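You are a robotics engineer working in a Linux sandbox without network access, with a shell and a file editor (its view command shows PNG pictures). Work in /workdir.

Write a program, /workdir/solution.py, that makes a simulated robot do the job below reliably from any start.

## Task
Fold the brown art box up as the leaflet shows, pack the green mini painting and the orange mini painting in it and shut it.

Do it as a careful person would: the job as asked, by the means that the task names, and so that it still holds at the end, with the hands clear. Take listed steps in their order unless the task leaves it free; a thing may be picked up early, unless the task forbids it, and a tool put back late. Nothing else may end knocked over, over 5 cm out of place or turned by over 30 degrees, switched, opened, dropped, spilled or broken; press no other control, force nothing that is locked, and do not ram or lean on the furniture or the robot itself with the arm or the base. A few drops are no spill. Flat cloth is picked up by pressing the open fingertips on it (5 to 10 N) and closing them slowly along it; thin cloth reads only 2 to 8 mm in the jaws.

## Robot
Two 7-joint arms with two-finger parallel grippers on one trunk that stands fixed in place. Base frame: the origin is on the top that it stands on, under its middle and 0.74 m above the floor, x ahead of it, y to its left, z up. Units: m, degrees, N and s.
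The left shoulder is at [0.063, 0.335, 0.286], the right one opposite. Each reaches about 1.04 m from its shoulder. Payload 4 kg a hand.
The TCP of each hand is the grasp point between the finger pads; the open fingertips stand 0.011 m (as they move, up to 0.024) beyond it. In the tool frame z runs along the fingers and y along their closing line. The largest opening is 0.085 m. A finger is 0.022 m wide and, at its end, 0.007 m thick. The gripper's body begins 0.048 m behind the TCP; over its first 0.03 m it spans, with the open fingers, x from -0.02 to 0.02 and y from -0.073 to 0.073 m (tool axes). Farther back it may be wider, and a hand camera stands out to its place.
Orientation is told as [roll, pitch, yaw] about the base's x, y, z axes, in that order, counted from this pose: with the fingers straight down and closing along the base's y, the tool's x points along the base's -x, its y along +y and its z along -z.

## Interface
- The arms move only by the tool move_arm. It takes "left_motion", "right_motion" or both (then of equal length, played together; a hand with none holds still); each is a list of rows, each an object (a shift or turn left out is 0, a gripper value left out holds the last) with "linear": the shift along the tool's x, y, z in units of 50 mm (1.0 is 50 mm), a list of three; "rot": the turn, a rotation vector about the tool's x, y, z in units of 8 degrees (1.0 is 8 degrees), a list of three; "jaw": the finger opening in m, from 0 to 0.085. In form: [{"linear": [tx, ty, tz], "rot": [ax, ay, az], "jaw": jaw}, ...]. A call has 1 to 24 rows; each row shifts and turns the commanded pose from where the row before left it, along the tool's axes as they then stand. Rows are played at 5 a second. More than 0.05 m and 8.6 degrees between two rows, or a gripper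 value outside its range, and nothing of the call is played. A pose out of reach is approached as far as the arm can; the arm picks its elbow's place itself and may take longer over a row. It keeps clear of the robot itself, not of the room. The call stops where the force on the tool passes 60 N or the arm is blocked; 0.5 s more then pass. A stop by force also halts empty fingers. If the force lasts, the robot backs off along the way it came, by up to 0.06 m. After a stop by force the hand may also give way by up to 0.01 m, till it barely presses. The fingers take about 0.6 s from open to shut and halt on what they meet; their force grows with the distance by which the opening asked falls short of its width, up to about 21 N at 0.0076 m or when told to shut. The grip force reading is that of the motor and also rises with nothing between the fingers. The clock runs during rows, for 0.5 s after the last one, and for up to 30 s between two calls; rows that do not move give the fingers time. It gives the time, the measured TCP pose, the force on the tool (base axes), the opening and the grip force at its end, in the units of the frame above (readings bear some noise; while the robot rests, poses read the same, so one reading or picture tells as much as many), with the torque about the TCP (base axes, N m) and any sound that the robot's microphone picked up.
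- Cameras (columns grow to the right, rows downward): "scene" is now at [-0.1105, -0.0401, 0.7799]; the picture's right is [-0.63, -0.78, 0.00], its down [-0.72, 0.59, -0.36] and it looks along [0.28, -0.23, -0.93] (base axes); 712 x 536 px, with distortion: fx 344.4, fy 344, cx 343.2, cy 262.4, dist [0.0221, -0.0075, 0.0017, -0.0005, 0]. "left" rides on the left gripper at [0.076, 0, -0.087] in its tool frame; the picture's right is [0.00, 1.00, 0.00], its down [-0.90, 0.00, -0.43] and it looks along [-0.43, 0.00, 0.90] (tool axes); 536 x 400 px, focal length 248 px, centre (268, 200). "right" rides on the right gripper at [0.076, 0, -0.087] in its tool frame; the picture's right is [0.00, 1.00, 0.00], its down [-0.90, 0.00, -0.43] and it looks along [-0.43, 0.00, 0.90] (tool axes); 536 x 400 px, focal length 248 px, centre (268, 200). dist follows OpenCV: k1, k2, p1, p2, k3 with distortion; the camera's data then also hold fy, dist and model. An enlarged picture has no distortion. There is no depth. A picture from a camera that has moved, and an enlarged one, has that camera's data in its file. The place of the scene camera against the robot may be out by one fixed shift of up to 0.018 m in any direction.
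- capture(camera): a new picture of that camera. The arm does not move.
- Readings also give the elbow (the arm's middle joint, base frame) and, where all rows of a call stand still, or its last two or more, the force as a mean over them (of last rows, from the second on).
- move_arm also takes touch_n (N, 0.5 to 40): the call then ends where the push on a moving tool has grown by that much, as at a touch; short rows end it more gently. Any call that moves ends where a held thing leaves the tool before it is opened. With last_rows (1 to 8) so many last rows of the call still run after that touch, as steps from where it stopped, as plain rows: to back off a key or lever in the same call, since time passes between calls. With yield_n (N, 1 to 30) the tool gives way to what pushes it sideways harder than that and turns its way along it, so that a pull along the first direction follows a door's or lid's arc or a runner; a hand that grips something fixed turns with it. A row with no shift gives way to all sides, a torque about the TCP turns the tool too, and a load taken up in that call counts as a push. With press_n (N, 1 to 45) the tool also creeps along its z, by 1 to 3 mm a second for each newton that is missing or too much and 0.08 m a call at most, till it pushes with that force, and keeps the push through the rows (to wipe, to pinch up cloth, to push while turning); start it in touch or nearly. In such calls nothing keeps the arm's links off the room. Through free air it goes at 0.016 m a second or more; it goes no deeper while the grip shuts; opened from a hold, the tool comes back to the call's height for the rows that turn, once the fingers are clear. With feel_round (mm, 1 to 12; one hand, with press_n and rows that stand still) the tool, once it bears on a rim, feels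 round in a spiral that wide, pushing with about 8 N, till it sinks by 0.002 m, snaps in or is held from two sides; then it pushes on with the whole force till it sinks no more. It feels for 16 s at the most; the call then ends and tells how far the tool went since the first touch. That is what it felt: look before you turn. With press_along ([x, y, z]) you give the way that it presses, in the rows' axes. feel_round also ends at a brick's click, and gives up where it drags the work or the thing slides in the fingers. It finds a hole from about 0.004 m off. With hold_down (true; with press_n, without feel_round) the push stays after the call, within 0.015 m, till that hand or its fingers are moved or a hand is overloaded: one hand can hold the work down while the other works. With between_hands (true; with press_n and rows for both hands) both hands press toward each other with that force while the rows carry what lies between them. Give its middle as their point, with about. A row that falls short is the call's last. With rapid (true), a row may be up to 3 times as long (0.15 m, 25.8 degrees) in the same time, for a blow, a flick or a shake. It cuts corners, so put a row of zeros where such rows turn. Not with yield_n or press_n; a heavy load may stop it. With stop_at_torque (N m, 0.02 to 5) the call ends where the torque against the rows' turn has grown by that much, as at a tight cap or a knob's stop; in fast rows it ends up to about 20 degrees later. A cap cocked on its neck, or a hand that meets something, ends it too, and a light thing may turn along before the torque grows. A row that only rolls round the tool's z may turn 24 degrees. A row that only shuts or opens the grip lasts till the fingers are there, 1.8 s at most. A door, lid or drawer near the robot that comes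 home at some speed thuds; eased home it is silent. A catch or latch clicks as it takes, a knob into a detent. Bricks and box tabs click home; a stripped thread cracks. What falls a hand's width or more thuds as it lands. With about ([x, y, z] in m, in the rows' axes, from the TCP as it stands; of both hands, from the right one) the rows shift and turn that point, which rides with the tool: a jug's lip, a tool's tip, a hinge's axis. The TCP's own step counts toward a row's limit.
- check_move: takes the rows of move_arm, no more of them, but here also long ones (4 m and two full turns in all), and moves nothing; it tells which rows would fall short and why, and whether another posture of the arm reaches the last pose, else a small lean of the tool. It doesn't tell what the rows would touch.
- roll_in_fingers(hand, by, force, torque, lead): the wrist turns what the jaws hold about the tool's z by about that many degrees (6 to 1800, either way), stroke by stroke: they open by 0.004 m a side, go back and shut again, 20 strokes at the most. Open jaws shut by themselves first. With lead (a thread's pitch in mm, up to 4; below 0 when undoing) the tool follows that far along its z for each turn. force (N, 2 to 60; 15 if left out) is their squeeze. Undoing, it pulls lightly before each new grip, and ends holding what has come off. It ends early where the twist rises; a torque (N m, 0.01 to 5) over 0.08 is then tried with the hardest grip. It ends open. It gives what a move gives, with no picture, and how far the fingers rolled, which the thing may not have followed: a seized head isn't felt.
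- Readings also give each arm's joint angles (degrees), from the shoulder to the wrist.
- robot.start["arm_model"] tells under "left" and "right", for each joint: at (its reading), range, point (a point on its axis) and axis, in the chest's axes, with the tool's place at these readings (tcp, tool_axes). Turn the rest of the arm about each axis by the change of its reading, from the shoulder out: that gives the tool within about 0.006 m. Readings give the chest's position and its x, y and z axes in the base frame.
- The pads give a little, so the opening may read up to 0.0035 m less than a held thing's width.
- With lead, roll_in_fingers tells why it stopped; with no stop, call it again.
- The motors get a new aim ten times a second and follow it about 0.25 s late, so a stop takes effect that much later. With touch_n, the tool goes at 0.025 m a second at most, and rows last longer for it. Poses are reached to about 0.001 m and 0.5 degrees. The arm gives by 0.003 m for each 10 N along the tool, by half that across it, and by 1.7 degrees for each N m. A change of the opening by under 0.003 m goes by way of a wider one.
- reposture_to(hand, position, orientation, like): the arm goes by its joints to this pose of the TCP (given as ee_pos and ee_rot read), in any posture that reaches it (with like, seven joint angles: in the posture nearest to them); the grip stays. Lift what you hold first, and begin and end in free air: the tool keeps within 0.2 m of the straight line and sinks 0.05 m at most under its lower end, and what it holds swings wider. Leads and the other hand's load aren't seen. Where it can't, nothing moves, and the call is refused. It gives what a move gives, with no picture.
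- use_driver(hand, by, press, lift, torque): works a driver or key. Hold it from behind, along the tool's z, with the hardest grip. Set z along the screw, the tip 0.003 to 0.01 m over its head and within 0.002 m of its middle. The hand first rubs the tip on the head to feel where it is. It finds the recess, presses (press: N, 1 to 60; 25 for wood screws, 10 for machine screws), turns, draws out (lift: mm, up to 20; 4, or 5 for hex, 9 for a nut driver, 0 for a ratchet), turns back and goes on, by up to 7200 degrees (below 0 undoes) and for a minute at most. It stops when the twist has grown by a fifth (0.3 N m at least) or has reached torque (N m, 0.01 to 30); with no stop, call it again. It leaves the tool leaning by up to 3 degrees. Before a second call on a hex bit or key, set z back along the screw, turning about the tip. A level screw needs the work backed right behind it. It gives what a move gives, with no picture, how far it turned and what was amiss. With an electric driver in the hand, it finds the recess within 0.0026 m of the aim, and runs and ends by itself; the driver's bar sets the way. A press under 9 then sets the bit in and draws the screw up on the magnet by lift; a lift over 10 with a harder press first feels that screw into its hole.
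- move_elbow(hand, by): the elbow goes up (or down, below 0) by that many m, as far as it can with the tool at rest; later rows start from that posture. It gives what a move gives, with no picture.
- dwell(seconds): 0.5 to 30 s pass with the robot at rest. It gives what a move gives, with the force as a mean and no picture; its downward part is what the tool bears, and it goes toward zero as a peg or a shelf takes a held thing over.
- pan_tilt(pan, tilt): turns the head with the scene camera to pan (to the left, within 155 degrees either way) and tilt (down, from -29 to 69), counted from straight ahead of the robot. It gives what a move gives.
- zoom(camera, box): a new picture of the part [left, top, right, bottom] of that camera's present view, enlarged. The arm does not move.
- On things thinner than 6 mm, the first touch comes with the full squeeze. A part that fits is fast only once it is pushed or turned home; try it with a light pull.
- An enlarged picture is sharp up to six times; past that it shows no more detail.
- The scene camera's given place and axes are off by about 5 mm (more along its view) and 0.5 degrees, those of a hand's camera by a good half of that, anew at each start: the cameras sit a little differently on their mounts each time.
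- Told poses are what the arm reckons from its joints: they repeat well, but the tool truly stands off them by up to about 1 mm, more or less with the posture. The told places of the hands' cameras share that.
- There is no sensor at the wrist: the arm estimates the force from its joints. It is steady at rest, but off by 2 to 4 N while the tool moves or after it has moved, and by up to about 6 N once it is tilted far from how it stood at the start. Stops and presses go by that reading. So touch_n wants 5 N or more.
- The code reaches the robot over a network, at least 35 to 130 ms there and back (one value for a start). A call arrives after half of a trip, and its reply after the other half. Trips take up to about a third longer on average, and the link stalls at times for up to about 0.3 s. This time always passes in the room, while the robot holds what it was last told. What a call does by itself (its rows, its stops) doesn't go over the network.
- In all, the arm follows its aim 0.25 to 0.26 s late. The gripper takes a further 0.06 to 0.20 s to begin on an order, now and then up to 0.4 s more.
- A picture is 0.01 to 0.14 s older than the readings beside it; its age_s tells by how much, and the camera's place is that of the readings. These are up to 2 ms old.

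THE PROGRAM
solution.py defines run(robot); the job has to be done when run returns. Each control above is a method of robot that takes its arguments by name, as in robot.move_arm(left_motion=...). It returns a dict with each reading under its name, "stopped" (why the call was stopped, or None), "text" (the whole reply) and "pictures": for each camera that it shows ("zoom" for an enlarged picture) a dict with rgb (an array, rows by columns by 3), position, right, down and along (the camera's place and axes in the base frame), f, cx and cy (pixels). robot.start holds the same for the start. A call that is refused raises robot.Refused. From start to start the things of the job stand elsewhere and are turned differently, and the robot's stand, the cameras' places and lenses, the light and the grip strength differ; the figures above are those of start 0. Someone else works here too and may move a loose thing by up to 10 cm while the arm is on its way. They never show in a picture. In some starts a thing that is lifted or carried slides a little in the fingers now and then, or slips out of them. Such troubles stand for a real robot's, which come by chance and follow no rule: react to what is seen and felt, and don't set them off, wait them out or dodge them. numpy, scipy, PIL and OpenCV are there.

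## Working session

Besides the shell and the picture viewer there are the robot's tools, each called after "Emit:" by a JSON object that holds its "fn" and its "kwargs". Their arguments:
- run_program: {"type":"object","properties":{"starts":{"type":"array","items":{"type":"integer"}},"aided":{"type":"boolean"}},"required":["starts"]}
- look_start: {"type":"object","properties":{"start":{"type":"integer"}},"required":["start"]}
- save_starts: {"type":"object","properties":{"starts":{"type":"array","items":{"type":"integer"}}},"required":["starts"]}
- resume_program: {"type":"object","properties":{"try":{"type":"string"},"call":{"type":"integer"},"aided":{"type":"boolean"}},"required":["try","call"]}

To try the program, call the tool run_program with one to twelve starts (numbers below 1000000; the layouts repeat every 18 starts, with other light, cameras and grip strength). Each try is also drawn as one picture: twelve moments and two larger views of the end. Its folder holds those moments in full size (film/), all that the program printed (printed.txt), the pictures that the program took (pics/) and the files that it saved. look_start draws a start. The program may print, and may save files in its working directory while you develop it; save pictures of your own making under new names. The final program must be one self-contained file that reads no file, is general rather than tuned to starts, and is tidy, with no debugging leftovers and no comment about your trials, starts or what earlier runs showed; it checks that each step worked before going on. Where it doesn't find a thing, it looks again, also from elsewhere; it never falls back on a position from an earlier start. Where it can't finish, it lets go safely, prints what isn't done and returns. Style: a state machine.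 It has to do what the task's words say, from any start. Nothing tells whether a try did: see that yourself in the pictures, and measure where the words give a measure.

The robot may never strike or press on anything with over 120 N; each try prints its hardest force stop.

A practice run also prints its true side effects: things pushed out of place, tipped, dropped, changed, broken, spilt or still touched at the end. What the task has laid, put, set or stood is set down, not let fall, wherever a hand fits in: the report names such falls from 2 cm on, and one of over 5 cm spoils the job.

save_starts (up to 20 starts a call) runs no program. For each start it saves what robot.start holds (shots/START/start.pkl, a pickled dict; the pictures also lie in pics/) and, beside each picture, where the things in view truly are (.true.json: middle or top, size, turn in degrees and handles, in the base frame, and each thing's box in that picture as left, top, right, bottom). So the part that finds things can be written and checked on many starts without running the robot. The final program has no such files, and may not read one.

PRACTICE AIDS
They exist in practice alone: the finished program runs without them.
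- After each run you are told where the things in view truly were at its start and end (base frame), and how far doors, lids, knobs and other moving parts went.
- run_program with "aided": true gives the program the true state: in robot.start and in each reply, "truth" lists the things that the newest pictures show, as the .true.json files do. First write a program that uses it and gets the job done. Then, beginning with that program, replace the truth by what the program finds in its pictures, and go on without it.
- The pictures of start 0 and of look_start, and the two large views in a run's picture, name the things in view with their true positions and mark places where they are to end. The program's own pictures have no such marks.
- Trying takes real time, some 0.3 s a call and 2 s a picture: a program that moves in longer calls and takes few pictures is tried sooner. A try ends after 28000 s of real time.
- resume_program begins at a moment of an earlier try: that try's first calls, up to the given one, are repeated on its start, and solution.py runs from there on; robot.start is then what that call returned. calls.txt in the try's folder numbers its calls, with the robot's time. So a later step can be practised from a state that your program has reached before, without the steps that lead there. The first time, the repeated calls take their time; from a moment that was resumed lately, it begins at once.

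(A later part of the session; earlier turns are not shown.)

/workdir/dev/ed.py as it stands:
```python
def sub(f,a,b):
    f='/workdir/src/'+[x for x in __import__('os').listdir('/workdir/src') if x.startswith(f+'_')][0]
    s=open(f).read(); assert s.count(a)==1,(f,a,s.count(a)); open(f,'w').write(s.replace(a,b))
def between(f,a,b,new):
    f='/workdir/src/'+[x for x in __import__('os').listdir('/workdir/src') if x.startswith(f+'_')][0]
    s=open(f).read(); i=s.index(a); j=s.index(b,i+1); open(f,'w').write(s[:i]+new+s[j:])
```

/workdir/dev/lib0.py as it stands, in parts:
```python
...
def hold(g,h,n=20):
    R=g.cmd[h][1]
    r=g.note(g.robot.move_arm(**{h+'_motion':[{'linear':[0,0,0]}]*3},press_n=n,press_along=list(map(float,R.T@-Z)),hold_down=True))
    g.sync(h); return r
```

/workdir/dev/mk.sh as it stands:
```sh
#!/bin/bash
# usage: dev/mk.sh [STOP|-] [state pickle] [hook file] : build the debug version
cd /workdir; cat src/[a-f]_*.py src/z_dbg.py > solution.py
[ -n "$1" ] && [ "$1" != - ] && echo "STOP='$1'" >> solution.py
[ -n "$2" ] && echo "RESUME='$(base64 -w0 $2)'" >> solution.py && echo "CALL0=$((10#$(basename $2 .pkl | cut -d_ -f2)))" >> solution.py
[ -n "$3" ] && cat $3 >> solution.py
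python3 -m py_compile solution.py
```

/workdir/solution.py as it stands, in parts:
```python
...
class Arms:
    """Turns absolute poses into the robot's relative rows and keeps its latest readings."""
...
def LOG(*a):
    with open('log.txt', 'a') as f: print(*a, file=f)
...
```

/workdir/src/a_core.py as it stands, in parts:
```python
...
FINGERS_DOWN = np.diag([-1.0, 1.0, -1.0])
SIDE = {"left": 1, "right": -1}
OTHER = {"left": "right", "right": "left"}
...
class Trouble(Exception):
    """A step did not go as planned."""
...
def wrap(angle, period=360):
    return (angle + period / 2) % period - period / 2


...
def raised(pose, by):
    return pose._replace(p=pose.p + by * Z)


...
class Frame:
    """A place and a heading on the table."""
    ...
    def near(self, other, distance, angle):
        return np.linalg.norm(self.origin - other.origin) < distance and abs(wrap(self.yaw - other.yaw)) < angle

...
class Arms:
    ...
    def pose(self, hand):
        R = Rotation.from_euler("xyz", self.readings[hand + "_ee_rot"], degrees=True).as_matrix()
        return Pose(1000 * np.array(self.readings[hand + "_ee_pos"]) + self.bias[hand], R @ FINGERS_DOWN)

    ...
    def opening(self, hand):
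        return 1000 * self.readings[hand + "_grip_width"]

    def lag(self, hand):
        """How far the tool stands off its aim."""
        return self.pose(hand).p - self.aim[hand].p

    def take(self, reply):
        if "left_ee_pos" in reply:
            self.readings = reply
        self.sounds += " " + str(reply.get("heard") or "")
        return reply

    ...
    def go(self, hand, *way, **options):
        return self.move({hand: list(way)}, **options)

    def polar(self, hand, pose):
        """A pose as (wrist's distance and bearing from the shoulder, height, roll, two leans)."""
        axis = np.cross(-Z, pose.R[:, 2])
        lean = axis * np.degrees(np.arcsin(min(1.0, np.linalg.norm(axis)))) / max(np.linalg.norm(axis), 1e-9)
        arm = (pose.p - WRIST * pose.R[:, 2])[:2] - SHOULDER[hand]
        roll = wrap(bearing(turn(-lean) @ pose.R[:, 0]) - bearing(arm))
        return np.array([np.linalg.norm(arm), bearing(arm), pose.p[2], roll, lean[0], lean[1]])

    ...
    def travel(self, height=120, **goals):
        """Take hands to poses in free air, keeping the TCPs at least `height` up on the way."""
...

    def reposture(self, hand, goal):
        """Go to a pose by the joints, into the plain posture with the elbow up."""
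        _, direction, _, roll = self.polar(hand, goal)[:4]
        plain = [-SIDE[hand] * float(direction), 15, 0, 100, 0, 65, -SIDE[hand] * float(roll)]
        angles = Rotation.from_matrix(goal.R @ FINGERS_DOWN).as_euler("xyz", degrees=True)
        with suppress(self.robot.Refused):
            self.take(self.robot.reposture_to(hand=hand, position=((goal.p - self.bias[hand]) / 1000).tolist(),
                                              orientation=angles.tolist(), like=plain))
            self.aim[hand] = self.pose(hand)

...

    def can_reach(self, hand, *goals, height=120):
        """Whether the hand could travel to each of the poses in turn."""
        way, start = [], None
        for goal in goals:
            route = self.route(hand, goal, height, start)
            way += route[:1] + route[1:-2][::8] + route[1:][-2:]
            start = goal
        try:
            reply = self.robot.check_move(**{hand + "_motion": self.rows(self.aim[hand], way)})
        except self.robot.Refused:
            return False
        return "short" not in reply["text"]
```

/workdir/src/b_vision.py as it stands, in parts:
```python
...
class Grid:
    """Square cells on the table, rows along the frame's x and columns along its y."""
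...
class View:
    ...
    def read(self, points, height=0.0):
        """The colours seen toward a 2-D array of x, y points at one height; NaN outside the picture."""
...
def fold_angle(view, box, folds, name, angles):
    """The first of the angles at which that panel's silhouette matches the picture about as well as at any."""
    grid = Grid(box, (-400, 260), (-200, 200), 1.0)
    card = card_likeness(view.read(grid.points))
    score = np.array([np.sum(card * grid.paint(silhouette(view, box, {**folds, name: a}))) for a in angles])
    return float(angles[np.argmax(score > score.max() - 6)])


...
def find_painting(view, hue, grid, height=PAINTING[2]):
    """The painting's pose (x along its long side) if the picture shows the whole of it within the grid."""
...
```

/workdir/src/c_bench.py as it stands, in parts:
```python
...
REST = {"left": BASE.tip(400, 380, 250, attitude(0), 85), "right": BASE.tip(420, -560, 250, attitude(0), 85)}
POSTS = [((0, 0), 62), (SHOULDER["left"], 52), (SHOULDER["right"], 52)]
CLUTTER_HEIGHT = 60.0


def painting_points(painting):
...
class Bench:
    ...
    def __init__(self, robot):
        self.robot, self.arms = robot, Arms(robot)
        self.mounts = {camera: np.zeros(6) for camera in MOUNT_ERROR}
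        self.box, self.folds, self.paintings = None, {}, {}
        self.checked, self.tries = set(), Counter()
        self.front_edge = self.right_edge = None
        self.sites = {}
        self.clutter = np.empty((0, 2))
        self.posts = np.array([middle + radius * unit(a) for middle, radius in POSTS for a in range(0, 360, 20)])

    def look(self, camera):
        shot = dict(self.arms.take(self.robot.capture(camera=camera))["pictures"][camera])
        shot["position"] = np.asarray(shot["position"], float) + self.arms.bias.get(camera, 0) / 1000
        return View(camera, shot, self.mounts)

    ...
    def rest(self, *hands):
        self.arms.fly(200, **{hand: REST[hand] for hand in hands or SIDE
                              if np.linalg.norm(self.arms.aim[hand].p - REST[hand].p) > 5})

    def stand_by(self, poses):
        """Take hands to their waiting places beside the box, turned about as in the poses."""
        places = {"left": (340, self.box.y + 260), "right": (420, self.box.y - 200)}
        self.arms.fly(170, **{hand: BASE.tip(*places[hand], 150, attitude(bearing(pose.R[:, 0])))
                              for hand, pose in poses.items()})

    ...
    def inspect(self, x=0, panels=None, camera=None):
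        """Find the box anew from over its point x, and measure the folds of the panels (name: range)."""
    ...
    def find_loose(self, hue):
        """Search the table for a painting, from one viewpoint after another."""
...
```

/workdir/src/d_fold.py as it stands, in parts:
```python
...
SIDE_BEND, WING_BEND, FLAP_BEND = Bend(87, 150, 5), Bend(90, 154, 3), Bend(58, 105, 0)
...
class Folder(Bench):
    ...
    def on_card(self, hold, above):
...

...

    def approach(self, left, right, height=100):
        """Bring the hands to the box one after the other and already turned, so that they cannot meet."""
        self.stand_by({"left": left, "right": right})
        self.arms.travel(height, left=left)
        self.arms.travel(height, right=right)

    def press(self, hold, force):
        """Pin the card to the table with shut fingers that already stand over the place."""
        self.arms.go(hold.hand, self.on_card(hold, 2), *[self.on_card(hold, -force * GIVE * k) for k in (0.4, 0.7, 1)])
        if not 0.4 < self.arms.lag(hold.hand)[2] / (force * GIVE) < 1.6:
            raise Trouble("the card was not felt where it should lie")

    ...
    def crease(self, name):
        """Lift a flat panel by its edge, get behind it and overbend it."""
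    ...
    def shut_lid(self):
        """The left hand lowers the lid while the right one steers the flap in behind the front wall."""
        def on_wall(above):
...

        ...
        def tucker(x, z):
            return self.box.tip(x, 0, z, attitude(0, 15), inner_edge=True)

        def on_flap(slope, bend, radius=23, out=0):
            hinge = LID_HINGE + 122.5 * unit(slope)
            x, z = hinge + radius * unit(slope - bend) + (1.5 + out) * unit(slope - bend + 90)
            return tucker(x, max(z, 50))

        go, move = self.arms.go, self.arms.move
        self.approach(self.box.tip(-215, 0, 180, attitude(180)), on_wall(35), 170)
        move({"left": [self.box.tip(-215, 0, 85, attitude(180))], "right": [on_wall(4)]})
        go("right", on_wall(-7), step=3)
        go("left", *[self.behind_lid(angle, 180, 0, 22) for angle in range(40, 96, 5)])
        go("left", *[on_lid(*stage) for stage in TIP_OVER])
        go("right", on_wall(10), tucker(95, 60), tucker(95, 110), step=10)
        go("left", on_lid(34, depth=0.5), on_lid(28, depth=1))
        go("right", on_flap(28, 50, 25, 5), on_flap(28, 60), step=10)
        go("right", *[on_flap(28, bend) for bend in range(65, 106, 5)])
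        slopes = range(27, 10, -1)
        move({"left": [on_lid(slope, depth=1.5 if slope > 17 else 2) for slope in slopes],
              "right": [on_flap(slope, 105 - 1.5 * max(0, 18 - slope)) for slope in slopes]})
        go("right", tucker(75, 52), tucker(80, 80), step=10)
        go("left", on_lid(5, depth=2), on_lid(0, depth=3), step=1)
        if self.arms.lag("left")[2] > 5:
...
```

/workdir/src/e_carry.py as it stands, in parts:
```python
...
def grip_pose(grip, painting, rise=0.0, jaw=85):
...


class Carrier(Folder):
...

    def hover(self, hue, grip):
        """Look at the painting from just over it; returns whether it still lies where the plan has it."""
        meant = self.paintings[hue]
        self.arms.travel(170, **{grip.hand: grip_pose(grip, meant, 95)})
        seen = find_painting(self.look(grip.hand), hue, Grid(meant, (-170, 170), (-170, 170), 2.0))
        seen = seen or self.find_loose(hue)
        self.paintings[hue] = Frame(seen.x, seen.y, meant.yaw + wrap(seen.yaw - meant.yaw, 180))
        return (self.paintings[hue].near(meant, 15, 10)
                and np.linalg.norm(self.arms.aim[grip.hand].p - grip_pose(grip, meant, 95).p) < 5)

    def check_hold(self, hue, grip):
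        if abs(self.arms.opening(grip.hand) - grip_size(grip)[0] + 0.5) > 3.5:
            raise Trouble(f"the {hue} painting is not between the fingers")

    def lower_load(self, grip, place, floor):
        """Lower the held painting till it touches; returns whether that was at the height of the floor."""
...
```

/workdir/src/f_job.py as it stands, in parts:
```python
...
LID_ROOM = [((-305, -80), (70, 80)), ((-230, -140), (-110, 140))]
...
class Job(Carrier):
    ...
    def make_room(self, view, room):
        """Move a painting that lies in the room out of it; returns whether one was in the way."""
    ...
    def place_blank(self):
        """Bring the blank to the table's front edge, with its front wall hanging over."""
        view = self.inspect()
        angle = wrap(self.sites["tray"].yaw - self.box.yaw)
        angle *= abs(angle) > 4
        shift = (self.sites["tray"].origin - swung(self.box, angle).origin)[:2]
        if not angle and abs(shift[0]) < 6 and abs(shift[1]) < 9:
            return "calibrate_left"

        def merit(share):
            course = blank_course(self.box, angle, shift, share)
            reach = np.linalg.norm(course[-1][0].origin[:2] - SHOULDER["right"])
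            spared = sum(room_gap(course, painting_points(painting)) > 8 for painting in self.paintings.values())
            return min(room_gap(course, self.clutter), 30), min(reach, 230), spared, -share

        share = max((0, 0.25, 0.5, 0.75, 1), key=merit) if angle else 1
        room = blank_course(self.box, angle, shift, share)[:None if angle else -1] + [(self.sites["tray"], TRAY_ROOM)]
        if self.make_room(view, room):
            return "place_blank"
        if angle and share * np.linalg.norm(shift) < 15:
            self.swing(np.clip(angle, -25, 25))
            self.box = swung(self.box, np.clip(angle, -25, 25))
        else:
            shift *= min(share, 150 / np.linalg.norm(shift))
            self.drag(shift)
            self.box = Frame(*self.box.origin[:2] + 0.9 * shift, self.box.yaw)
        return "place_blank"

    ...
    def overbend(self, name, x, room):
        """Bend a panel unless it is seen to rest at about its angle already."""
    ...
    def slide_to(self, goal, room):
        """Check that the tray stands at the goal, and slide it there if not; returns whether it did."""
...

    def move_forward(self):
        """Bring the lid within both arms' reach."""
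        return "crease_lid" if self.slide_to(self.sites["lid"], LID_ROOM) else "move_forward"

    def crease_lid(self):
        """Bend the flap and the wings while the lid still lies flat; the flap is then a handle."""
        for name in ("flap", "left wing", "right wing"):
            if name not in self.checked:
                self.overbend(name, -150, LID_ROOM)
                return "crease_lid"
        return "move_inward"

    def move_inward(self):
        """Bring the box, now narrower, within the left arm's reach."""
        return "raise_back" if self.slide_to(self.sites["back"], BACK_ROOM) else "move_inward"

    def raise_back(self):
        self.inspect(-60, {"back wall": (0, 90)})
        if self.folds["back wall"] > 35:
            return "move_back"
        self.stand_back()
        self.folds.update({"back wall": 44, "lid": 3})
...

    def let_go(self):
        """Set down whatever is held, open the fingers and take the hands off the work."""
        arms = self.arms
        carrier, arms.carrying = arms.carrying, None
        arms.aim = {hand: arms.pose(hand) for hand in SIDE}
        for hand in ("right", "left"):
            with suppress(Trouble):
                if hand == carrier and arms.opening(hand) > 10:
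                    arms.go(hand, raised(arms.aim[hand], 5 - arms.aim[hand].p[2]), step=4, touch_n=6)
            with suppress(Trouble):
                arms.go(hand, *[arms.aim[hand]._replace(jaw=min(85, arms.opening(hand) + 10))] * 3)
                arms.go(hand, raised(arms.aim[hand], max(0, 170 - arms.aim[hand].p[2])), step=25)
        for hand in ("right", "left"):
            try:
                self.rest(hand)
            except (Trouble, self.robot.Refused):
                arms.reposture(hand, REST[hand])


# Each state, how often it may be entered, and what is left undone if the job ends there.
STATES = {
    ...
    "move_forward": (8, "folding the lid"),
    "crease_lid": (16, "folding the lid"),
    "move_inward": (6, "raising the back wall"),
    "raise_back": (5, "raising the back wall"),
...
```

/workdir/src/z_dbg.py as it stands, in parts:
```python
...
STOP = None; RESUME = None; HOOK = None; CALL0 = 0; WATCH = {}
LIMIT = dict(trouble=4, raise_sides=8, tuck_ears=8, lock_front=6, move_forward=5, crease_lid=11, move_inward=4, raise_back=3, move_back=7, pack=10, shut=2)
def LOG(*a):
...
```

```bash
cd /workdir && cp -r src src_bak_053 && python3 - <<'P'
exec(open('/workdir/dev/ed.py').read())
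# flap
between('f','    def move_forward(self):','    def move_inward(self):','''    def move_forward(self):
        """Bring the lid within both arms' reach."""
        return "crease_flap" if self.slide_to(self.sites["lid"], LID_ROOM) else "move_forward"

    def crease_flap(self):
        """Bend the flap while the lid still lies flat, which makes it a handle. Its angle shows only from behind."""
        if not self.make_room(self.inspect(-150), [(self.box, LID_ROOM)]):
            self.crease("flap")
            if fold_angle(self.look("left"), self.box, self.folds, "flap", np.arange(101)) > 30:
                self.folds["flap"] = FLAP_BEND.rest
                return "crease_wings"
        return "crease_flap"

    def crease_wings(self):
        for hand in SIDE:
            if f"{hand} wing" not in self.checked:
                self.overbend(f"{hand} wing", -150, LID_ROOM)
                return "crease_wings"
        return "move_inward"

''')
sub('f','''    "crease_lid": (16, "folding the lid"),
''','''    "crease_flap": (7, "folding the lid"),
    "crease_wings": (12, "folding the lid"),
''')
sub('z','crease_lid=11','crease_flap=4, crease_wings=9')
# elbow
between('a','    def reposture(self, hand, goal):','    def can_reach(','''    def swivel(self, hand):
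        """How far the upper arm is twisted; above 0 the elbow points toward the other arm."""
        return self.readings[hand + "_joint angles"][2]

    def reposture(self, hand, goal, swivel=0):
        """Go to a pose by the joints, into the plain posture with the elbow up."""
        _, direction, _, roll = self.polar(hand, goal)[:4]
        plain = [-SIDE[hand] * float(direction) + 0.7 * swivel, 15, swivel, 100, 0, 65, -SIDE[hand] * float(roll)]
        angles = Rotation.from_matrix(goal.R @ FINGERS_DOWN).as_euler("xyz", degrees=True)
        with suppress(self.robot.Refused):
            self.take(self.robot.reposture_to(hand=hand, position=((goal.p - self.bias[hand]) / 1000).tolist(),
                                              orientation=angles.tolist(), like=plain))
            self.aim[hand] = self.pose(hand)

    def fly(self, height, **goals):
        """Travel to poses high over the table, and there untwist an upper arm that has wound up."""
        self.travel(height, **goals)
        for hand, goal in goals.items():
            if abs(self.swivel(hand)) > 50:
                self.reposture(hand, goal)

''')
sub('d','''    def approach(self, left, right, height=100):
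        """Bring the hands to the box one after the other and already turned, so that they cannot meet."""
        self.stand_by({"left": left, "right": right})
''','''    def approach(self, left, right, height=100, elbow_out=False):
        """Bring the hands to the box one after the other and already turned, so that they cannot meet."""
        self.stand_by({"left": left, "right": right})
        if elbow_out and self.arms.swivel("right") > -20:
            self.arms.reposture("right", self.arms.aim["right"], -35)
''')
sub('d','''        self.arms.go(hold.hand, self.on_card(hold, 2), *[''','''        self.holder = hold.hand
        self.arms.go(hold.hand, self.on_card(hold, 2), *[''')
sub('d','''on_wall(35), 170)
''','''on_wall(35), 170, elbow_out=True)
''')
sub('d','''        go("right", on_wall(-7), step=3)
''','''        self.holder = "right"
        go("right", on_wall(-7), step=3)
        if self.arms.lag("right")[2] < 2:
            raise Trouble("the front wall was not felt under the fingers")
''')
sub('d','''        go("right", on_wall(10), tucker(95, 60), tucker(95, 110), step=10)
''','''        self.holder = "left"
        go("right", on_wall(10), tucker(95, 60), tucker(95, 110), step=10)
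''')
sub('c','''        self.checked, self.tries = set(), Counter()
''','''        self.checked, self.tries, self.holder = set(), Counter(), "left"
''')
between('f','    def let_go(self):','# Each state, how often','''    def let_go(self):
        """Set down whatever is held and take the hands off the work, the one that holds the box down last."""
        arms = self.arms
        carrier, arms.carrying = arms.carrying, None
        arms.aim = {hand: arms.pose(hand) for hand in SIDE}
        for hand in (OTHER[self.holder], self.holder):
            with suppress(Trouble):
                if hand == carrier and arms.opening(hand) > 10:
                    arms.go(hand, raised(arms.aim[hand], 5 - arms.aim[hand].p[2]), step=4, touch_n=6)
            with suppress(Trouble):
                arms.go(hand, *[arms.aim[hand]._replace(jaw=min(85, arms.opening(hand) + 10))] * 3)
                arms.go(hand, raised(arms.aim[hand], max(0, CLEAR_OF_LID - arms.aim[hand].p[2])), step=25)
        for hand in ("right", "left"):
            try:
                self.rest(hand)
            except (Trouble, self.robot.Refused):
                arms.reposture(hand, REST[hand])


''')
sub('c','''CLUTTER_HEIGHT = 60.0
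''','''CLUTTER_HEIGHT = 60.0
CLEAR_OF_LID = 240.0
''')
sub('c','''        self.arms.fly(200, **{hand: REST[hand] for hand in hands or SIDE
                              if np.linalg.norm(self.arms.aim[hand].p - REST[hand].p) > 5})
''','''        self.arms.fly(CLEAR_OF_LID, **{hand: REST[hand] for hand in hands or SIDE
                                       if np.linalg.norm(self.arms.aim[hand].p - REST[hand].p) > 5})
''')
sub('f','''        self.inspect()
        self.shut_lid()
''','''        self.inspect()
        if not self.box.near(self.sites["pack"], 30, 10):
            return "move_back"
        self.shut_lid()
''')
between('e','    def hover(self, hue, grip):','    def check_hold(','''    def hover(self, hue, grip):
        """Look at the painting from just over it; returns whether it still lies where the plan has it."""
        meant = self.paintings[hue]
        over = {grip.hand: grip_pose(grip, meant, 95)}
        self.arms.travel(170, **over)
        seen = find_painting(self.look(grip.hand), hue, Grid(meant, (-170, 170), (-170, 170), 2.0))
        if not seen:
            self.rest()
            seen = self.find_loose(hue)
            self.rest()
            self.arms.travel(170, **over)
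        self.paintings[hue] = Frame(seen.x, seen.y, meant.yaw + wrap(seen.yaw - meant.yaw, 180))
        return self.paintings[hue].near(meant, 15, 10)

''')
P
grep -h "shut_lid:969\|shut_lid:9[67][0-9] " runs/053_start{25,29,30,31,34,35}/moves.txt | cut -c1-200 | head -30; awk 'length>120' src/[a-f]*.py
```

```text
335 653 shut:1426>shut_lid:968 | l [  95.8 -115.1  107.7] F[-0.1  2.1 -0.1] w0.0 | r [ 400.3 -115.    66.4] F[-0.6  0.5 -2.6] w0.0 || J [ 71  35 -22 102  18  46  78] [  4  59 -35  81  12  78 -38]
336 654 shut:1426>shut_lid:969 | l [  95.8 -115.3  108.3] F[-0.5  1.7 -0.2] w0.0 | r [ 401.3 -114.9   59.1] F[-0.8 -0.9  4.4] w0.0 || J [ 70  34 -22 103  18  46  78] [  4  60 -36  80  12  78 -38]
337 657 shut:1426>shut_lid:970 | l [ 246.2 -114.9  168.5] F[-2.7  2.8  0.3] w0.0 | r [ 401.5 -114.9   59. ] F[-0.4 -0.1  3.5] w0.0 || J [ 52  33 -23  91  15  59 100] [  4  60 -36  80  12  78 -38]
338 659 shut:1426>shut_lid:971 | l [ 259.5 -115.8   93.7] F[-2.4 -0.8  4.5] w0.0 | r [ 401.6 -114.9   58.9] F[ 0.7 -0.1  3.5] w0.0 || J [ 52  40 -21  95  18  48  98] [  4  60 -36  80  12  78 -38]
339 662 shut:1426>shut_lid:972 | l [ 259.6 -115.6   93.3] F[-2.3 -0.9  4.4] w0.0 | r [ 426.3 -115.3  130.4] F[-0.2 -0.2 -1.9] w0.0 || J [ 52  40 -21  95  18  48  98] [  4  42 -37  91  16  66 -44]
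340 663 shut:1426>shut_lid:973 | l [ 264.2 -115.7   86.4] F[-3.8 -1.9  3.9] w0.0 | r [ 426.5 -115.4  130.2] F[-0.2  0.  -2. ] w0.0 || J [ 52  41 -21  95  19  47  99] [  4  42 -37  91  16  66 -44]
341 664 shut:1426>shut_lid:974 | l [ 264.5 -115.6   86.2] F[-3.6 -1.3  2.6] w0.0 | r [ 393.7 -115.3  111. ] F[0.7 0.6 0.1] w0.0 || J [ 52  41 -21  95  19  47  99] [  4  41 -36  99  16  60 -46]
342 667 shut:1426>shut_lid:975 | l [ 264.3 -115.2   86.1] F[-4.2  0.3  0.8] w0.0 | r [ 381.1 -114.8  100.2] F[ 2.4 -1.9  0.2] w0.0 || J [ 52  41 -21  95  19  48  99] [  5  41 -36 102  16  57 -47]
343 670 shut:1426>shut_lid:977 | l [ 269.1 -115.9   76.8] F[-3.6  1.7  6.1] w0.0 | r [ 389.9 -115.2   70.2] F[-0.9  2.  -0.6] w0.0 || J [ 52  42 -21  95  19  46  99] [  6  44 -34 101  18  54 -47]
344 672 shut:1426>shut_lid:979 | l [ 269.2 -116.    76.7] F[-3.6  1.6  5.7] w0.0 | r [ 411.3 -115.2  100.8] F[ 0.4 -1.  -2.5] w0.0 || J [ 52  42 -21  95  19  46  99] [  4  43 -36  96  17  61 -45]
374 781 shut:1426>shut_lid:968 | l [  98.  -114.6  108.5] F[0.4 1.5 3.4] w0.0 | r [ 399.9 -113.5   66.3] F[ 1.2  1.4 -0.4] w0.0 || J [ 78  33 -10 103   8  45  88] [  3  59 -37  81  13  78 -40]
375 782 shut:1426>shut_lid:969 | l [  97.6 -114.5  108.3] F[-0.7 -0.7  2.1] w0.0 | r [ 401.6 -113.3   60.1] F[ 2.5 -1.2  9.9] w0.0 || J [ 78  33 -10 103   8  45  88] [  4  60 -36  80  13  78 -39]
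376 785 shut:1426>shut_lid:970 | l [ 248.1 -114.7  168.2] F[-0.6 -1.2  1.6] w0.0 | r [ 401.7 -113.2   59.9] F[ 2.5 -0.9  9. ] w0.0 || J [ 60  32 -11  91   7  58 108] [  4  60 -36  80  13  78 -40]
377 788 shut:1426>shut_lid:971 | l [ 262.5 -115.3   93.5] F[-0.2  0.5  5.2] w0.0 | r [ 401.9 -113.1   59.7] F[ 2.9 -1.1  8.5] w0.0 || J [ 60  38  -9  95   8  47 108] [  4  60 -36  80  13  78 -40]
378 791 shut:1426>shut_lid:972 | l [ 262.4 -115.2   93.3] F[-0.7 -1.1  5.2] w0.0 | r [ 425.8 -113.2  129.7] F[ 0.8 -0.7 -1.8] w0.0 || J [ 60  38  -9  95   8  47 108] [  3  42 -38  91  17  67 -45]
379 792 shut:1426>shut_lid:973 | l [ 267.3 -115.5   86.4] F[-0.7 -0.7  6.8] w0.0 | r [ 425.8 -113.2  129.7] F[ 1.  -0.4 -1.8] w0.0 || J [ 59  39  -9  95   8  46 109] [  3  42 -38  91  17  67 -45]
380 793 shut:1426>shut_lid:974 | l [ 267.5 -115.5   85.9] F[-1.  -0.2  6.5] w0.0 | r [ 392.4 -112.7  110.7] F[3.1 0.1 0.6] w0.0 || J [ 59  39  -9  95   8  46 109] [  4  42 -38  98  18  61 -48]
381 796 shut:1426>shut_lid:975 | l [ 266.8 -115.5   85.9] F[-1.5 -1.1  5.5] w0.0 | r [ 379.9 -113.2   99.8] F[4.4 0.5 2.2] w0.0 || J [ 59  39  -9  95   8  46 109] [  4  42 -38 101  18  58 -49]
382 800 shut:1426>shut_lid:977 | l [ 271.4 -115.4   77. ] F[-2.4 -0.9  9.1] w0.0 | r [ 387.9 -113.    69.3] F[2.5 1.  0.5] w0.0 || J [ 59  40  -9  95   8  45 109] [  5  45 -36 101  20  55 -49]
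383 801 shut:1426>shut_lid:979 | l [ 271.7 -115.4   76.8] F[-2.  -1.7  8.9] w0.0 | r [ 410.  -112.8   99.8] F[ 0.1  0.  -0.3] w0.0 || J [ 59  40  -9  95   8  45 109] [  4  44 -37  96  18  61 -46]
329 646 shut:1426>shut_lid:968 | l [  99.9 -111.4  109.5] F[ 0.5  1.  -1.4] w0.0 | r [ 403.1 -116.8   65.5] F[-2.  -1.2  2.2] w0.0 || J [ 69  34 -22 103  17  46  81] [  4  59 -35  80  12  79 -39]
330 647 shut:1426>shut_lid:969 | l [ 100.  -111.5  109.4] F[-0.6  1.1 -1.4] w0.0 | r [ 404.6 -116.4   59. ] F[ 0.1 -1.6 12.3] w0.0 || J [ 69  34 -22 103  17  46  81] [  4  60 -35  80  12  78 -38]
331 650 shut:1426>shut_lid:970 | l [ 251.4 -114.3  169.5] F[-2.3  0.6 -1.3] w0.0 | r [ 404.7 -116.4   58.9] F[ 0.8 -2.1 12.5] w0.0 || J [ 52  34 -23  90  14  59 102] [  4  60 -35  80  12  78 -38]
332 652 shut:1426>shut_lid:971 | l [ 264.  -114.7   93.9] F[-1.3  0.6  2.8] w0.0 | r [ 404.9 -116.3   58.7] F[ 0.8 -0.8 12.1] w0.0 || J [ 53  40 -20  94  16  49 102] [  4  60 -35  80  12  78 -38]
333 655 shut:1426>shut_lid:972 | l [ 263.9 -114.7   93.6] F[-1.8  0.6  2.7] w0.0 | r [ 429.  -117.2  130. ] F[-0.7 -0.2 -0.3] w0.0 || J [ 53  40 -20  94  16  48 102] [  4  42 -36  91  16  67 -43]
334 656 shut:1426>shut_lid:973 | l [ 269.3 -114.6   87.2] F[-2.5 -1.1  3.1] w0.0 | r [ 428.9 -117.1  129.6] F[-0.3  0.3  0.1] w0.0 || J [ 52  41 -19  94  17  48 103] [  4  42 -36  91  16  67 -43]
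335 657 shut:1426>shut_lid:974 | l [ 269.5 -114.5   86.8] F[-2.4 -0.1  3.7] w0.0 | r [ 396.1 -116.2  110.4] F[ 2.  -0.4  1.6] w0.0 || J [ 52  41 -19  94  17  48 102] [  4  41 -36  98  16  60 -45]
336 660 shut:1426>shut_lid:975 | l [ 269.  -114.3   86.3] F[-3.2  1.1  1.8] w0.0 | r [ 383.5 -116.1   99.7] F[ 5.2 -0.8  3.1] w0.0 || J [ 52  41 -19  94  16  48 102] [  5  41 -35 101  16  57 -46]
337 664 shut:1426>shut_lid:977 | l [ 274.  -115.    77.3] F[-2.7  1.3  4. ] w0.0 | r [ 391.6 -116.5   69.5] F[-1.9  0.   1.8] w0.0 || J [ 52  42 -19  94  17  47 102] [  5  45 -34 101  18  54 -47]
338 665 shut:1426>shut_lid:979 | l [ 274.1 -115.1   77.2] F[-2.5  1.2  3.9] w0.0 | r [ 414.2 -116.5   99.7] F[-0.5 -0.8 -0.5] w0.0 || J [ 52  42 -19  94  17  47 102] [  4  43 -35  96  17  61 -45]
```

```bash
cd /workdir && python3 - <<'P'
import glob,re
for d in sorted(glob.glob('runs/04[5-9]_*')+glob.glob('runs/05*_*')):
    try: L=open(d+'/moves.txt').read().split('\n')
    except: continue
    S=[l for l in L if re.search(r'shut_lid:\d+ ',l)]
    if len(S)>1:
        print(d[5:], [re.search(r'\| r (\[[^\]]*\]) F(\[[^\]]*\])',l).groups() for l in S[:2]])
P
```

```text
048_start2 [('[ 398.2 -114.3   66.5]', '[ 0.2 -1.8  1.1]'), ('[ 399.6 -113.6   60.8]', '[ 1.2 -3.4 12. ]')]
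049_start0 [('[ 393.3 -113.9   66.3]', '[ 1.2  0.2 -1.7]'), ('[ 395.5 -113.6   61.5]', '[ 2.8 -1.1 15.3]')]
049_start8 [('[ 447.7 -114.4   67.3]', '[ 0.8 -1.3 -1.5]'), ('[ 449.7 -114.3   61.8]', '[ 2.3 -2.9  9.8]')]
050_start15 [('[ 448.3 -214.    66.8]', '[-0.6 -0.2 -0.8]'), ('[ 450.1 -213.8   60. ]', '[-0.7 -0.1  8.8]')]
051_start21 [('[383.4 -43.6  66.7]', '[-0.3  2.3  0.8]'), ('[384.1 -42.7  58.9]', '[1.8 2.2 7.6]')]
051_start22 [('[ 400.5 -108.4   66. ]', '[0.2 1.6 0.5]'), ('[ 401.7 -108.4   59.6]', '[ 0.7  0.8 10.4]')]
051_start23 [('[ 398.3 -111.9   66. ]', '[-0.9  0.4  1.2]'), ('[ 399.9 -111.6   60.4]', '[ 1.  -0.2 11.6]')]
051_start24 [('[ 400.7 -113.4   66. ]', '[ 0.5 -1.3  2.9]'), ('[ 402.  -113.    59.4]', '[ 1.2 -1.8 12.3]')]
051_start27 [('[ 447.4 -117.5   66.1]', '[ 0.  -0.2  0.5]'), ('[ 448.5 -117.5   61.1]', '[ 2.3 -1.3 14.7]')]
051_start28 [('[ 398.8 -114.    66.7]', '[0.5 0.1 0.3]'), ('[ 400.7 -113.7   59.8]', '[ 0.7  0.8 11. ]')]
053_start25 [('[ 400.3 -115.    66.4]', '[-0.6  0.5 -2.6]'), ('[ 401.3 -114.9   59.1]', '[-0.8 -0.9  4.4]')]
053_start29 [('[ 399.9 -113.5   66.3]', '[ 1.2  1.4 -0.4]'), ('[ 401.6 -113.3   60.1]', '[ 2.5 -1.2  9.9]')]
053_start30 [('[ 403.1 -116.8   65.5]', '[-2.  -1.2  2.2]'), ('[ 404.6 -116.4   59. ]', '[ 0.1 -1.6 12.3]')]
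053_start31 [('[ 397.5 -113.6   67. ]', '[ 0.3 -1.2  1.9]'), ('[ 399.  -113.2   60.9]', '[ 2.  -1.8 12.4]')]
053_start32 [('[ 450.4 -114.6   66.6]', '[-0.3 -1.8  0.1]'), ('[ 452.1 -114.6   60.3]', '[-0.6 -2.3  9.5]')]
053_start34 [('[ 396.6 -110.    66.5]', '[-1.1  0.6 -0.7]'), ('[ 398.5 -109.5   60.7]', '[ 1.5 -0.6 10.7]')]
053_start35 [('[ 396.6 -111.5   66.4]', '[-0.4 -1.1  2.8]'), ('[ 398.9 -111.1   60.6]', '[ 1.3 -2.5 13.1]')]
```

```bash
cd /workdir && python3 - <<'P'
exec(open('/workdir/dev/ed.py').read())
sub('d','self.arms.lag("right")[2] < 2:','self.arms.lag("right")[2] < 1.5:')
sub('z','shut=2)','shut=3)')
P
cat > dev/hook_shutfail.py <<'P'
_mv = Arms.move; _n = [0]
def _move(self, ways, *a, **k):
    names = [f.name for f in _tb.extract_stack()[:-1] if f.name != 'go']
    if names[-1] == 'shut_lid' and _n[0] >= 0:
        _n[0] += 1
        mode = int(abs(sum(self.robot.start['left_ee_pos'])) * 1e4) % 6
        if _n[0] == 1: LOG('   INJECT mode', mode)
        if mode < 4 and _n[0] == (4, 6, 9, 10)[mode]:
            _n[0] = -1; raise Trouble('injected')
        if mode >= 4 and _n[0] in (7, 8, 9):
            if _n[0] < 9: return False
            _n[0] = -1; ways = {'left': ways['left']}
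    return _mv(self, ways, *a, **k)
Arms.move = _move
P
dev/mk.sh - "" dev/hook_shutfail.py && tail -16 solution.py | head -3
```

```text
    except _Stop: print('stopped at', STOP)
    LOG('end t', round(spy.t))
_mv = Arms.move; _n = [0]
```

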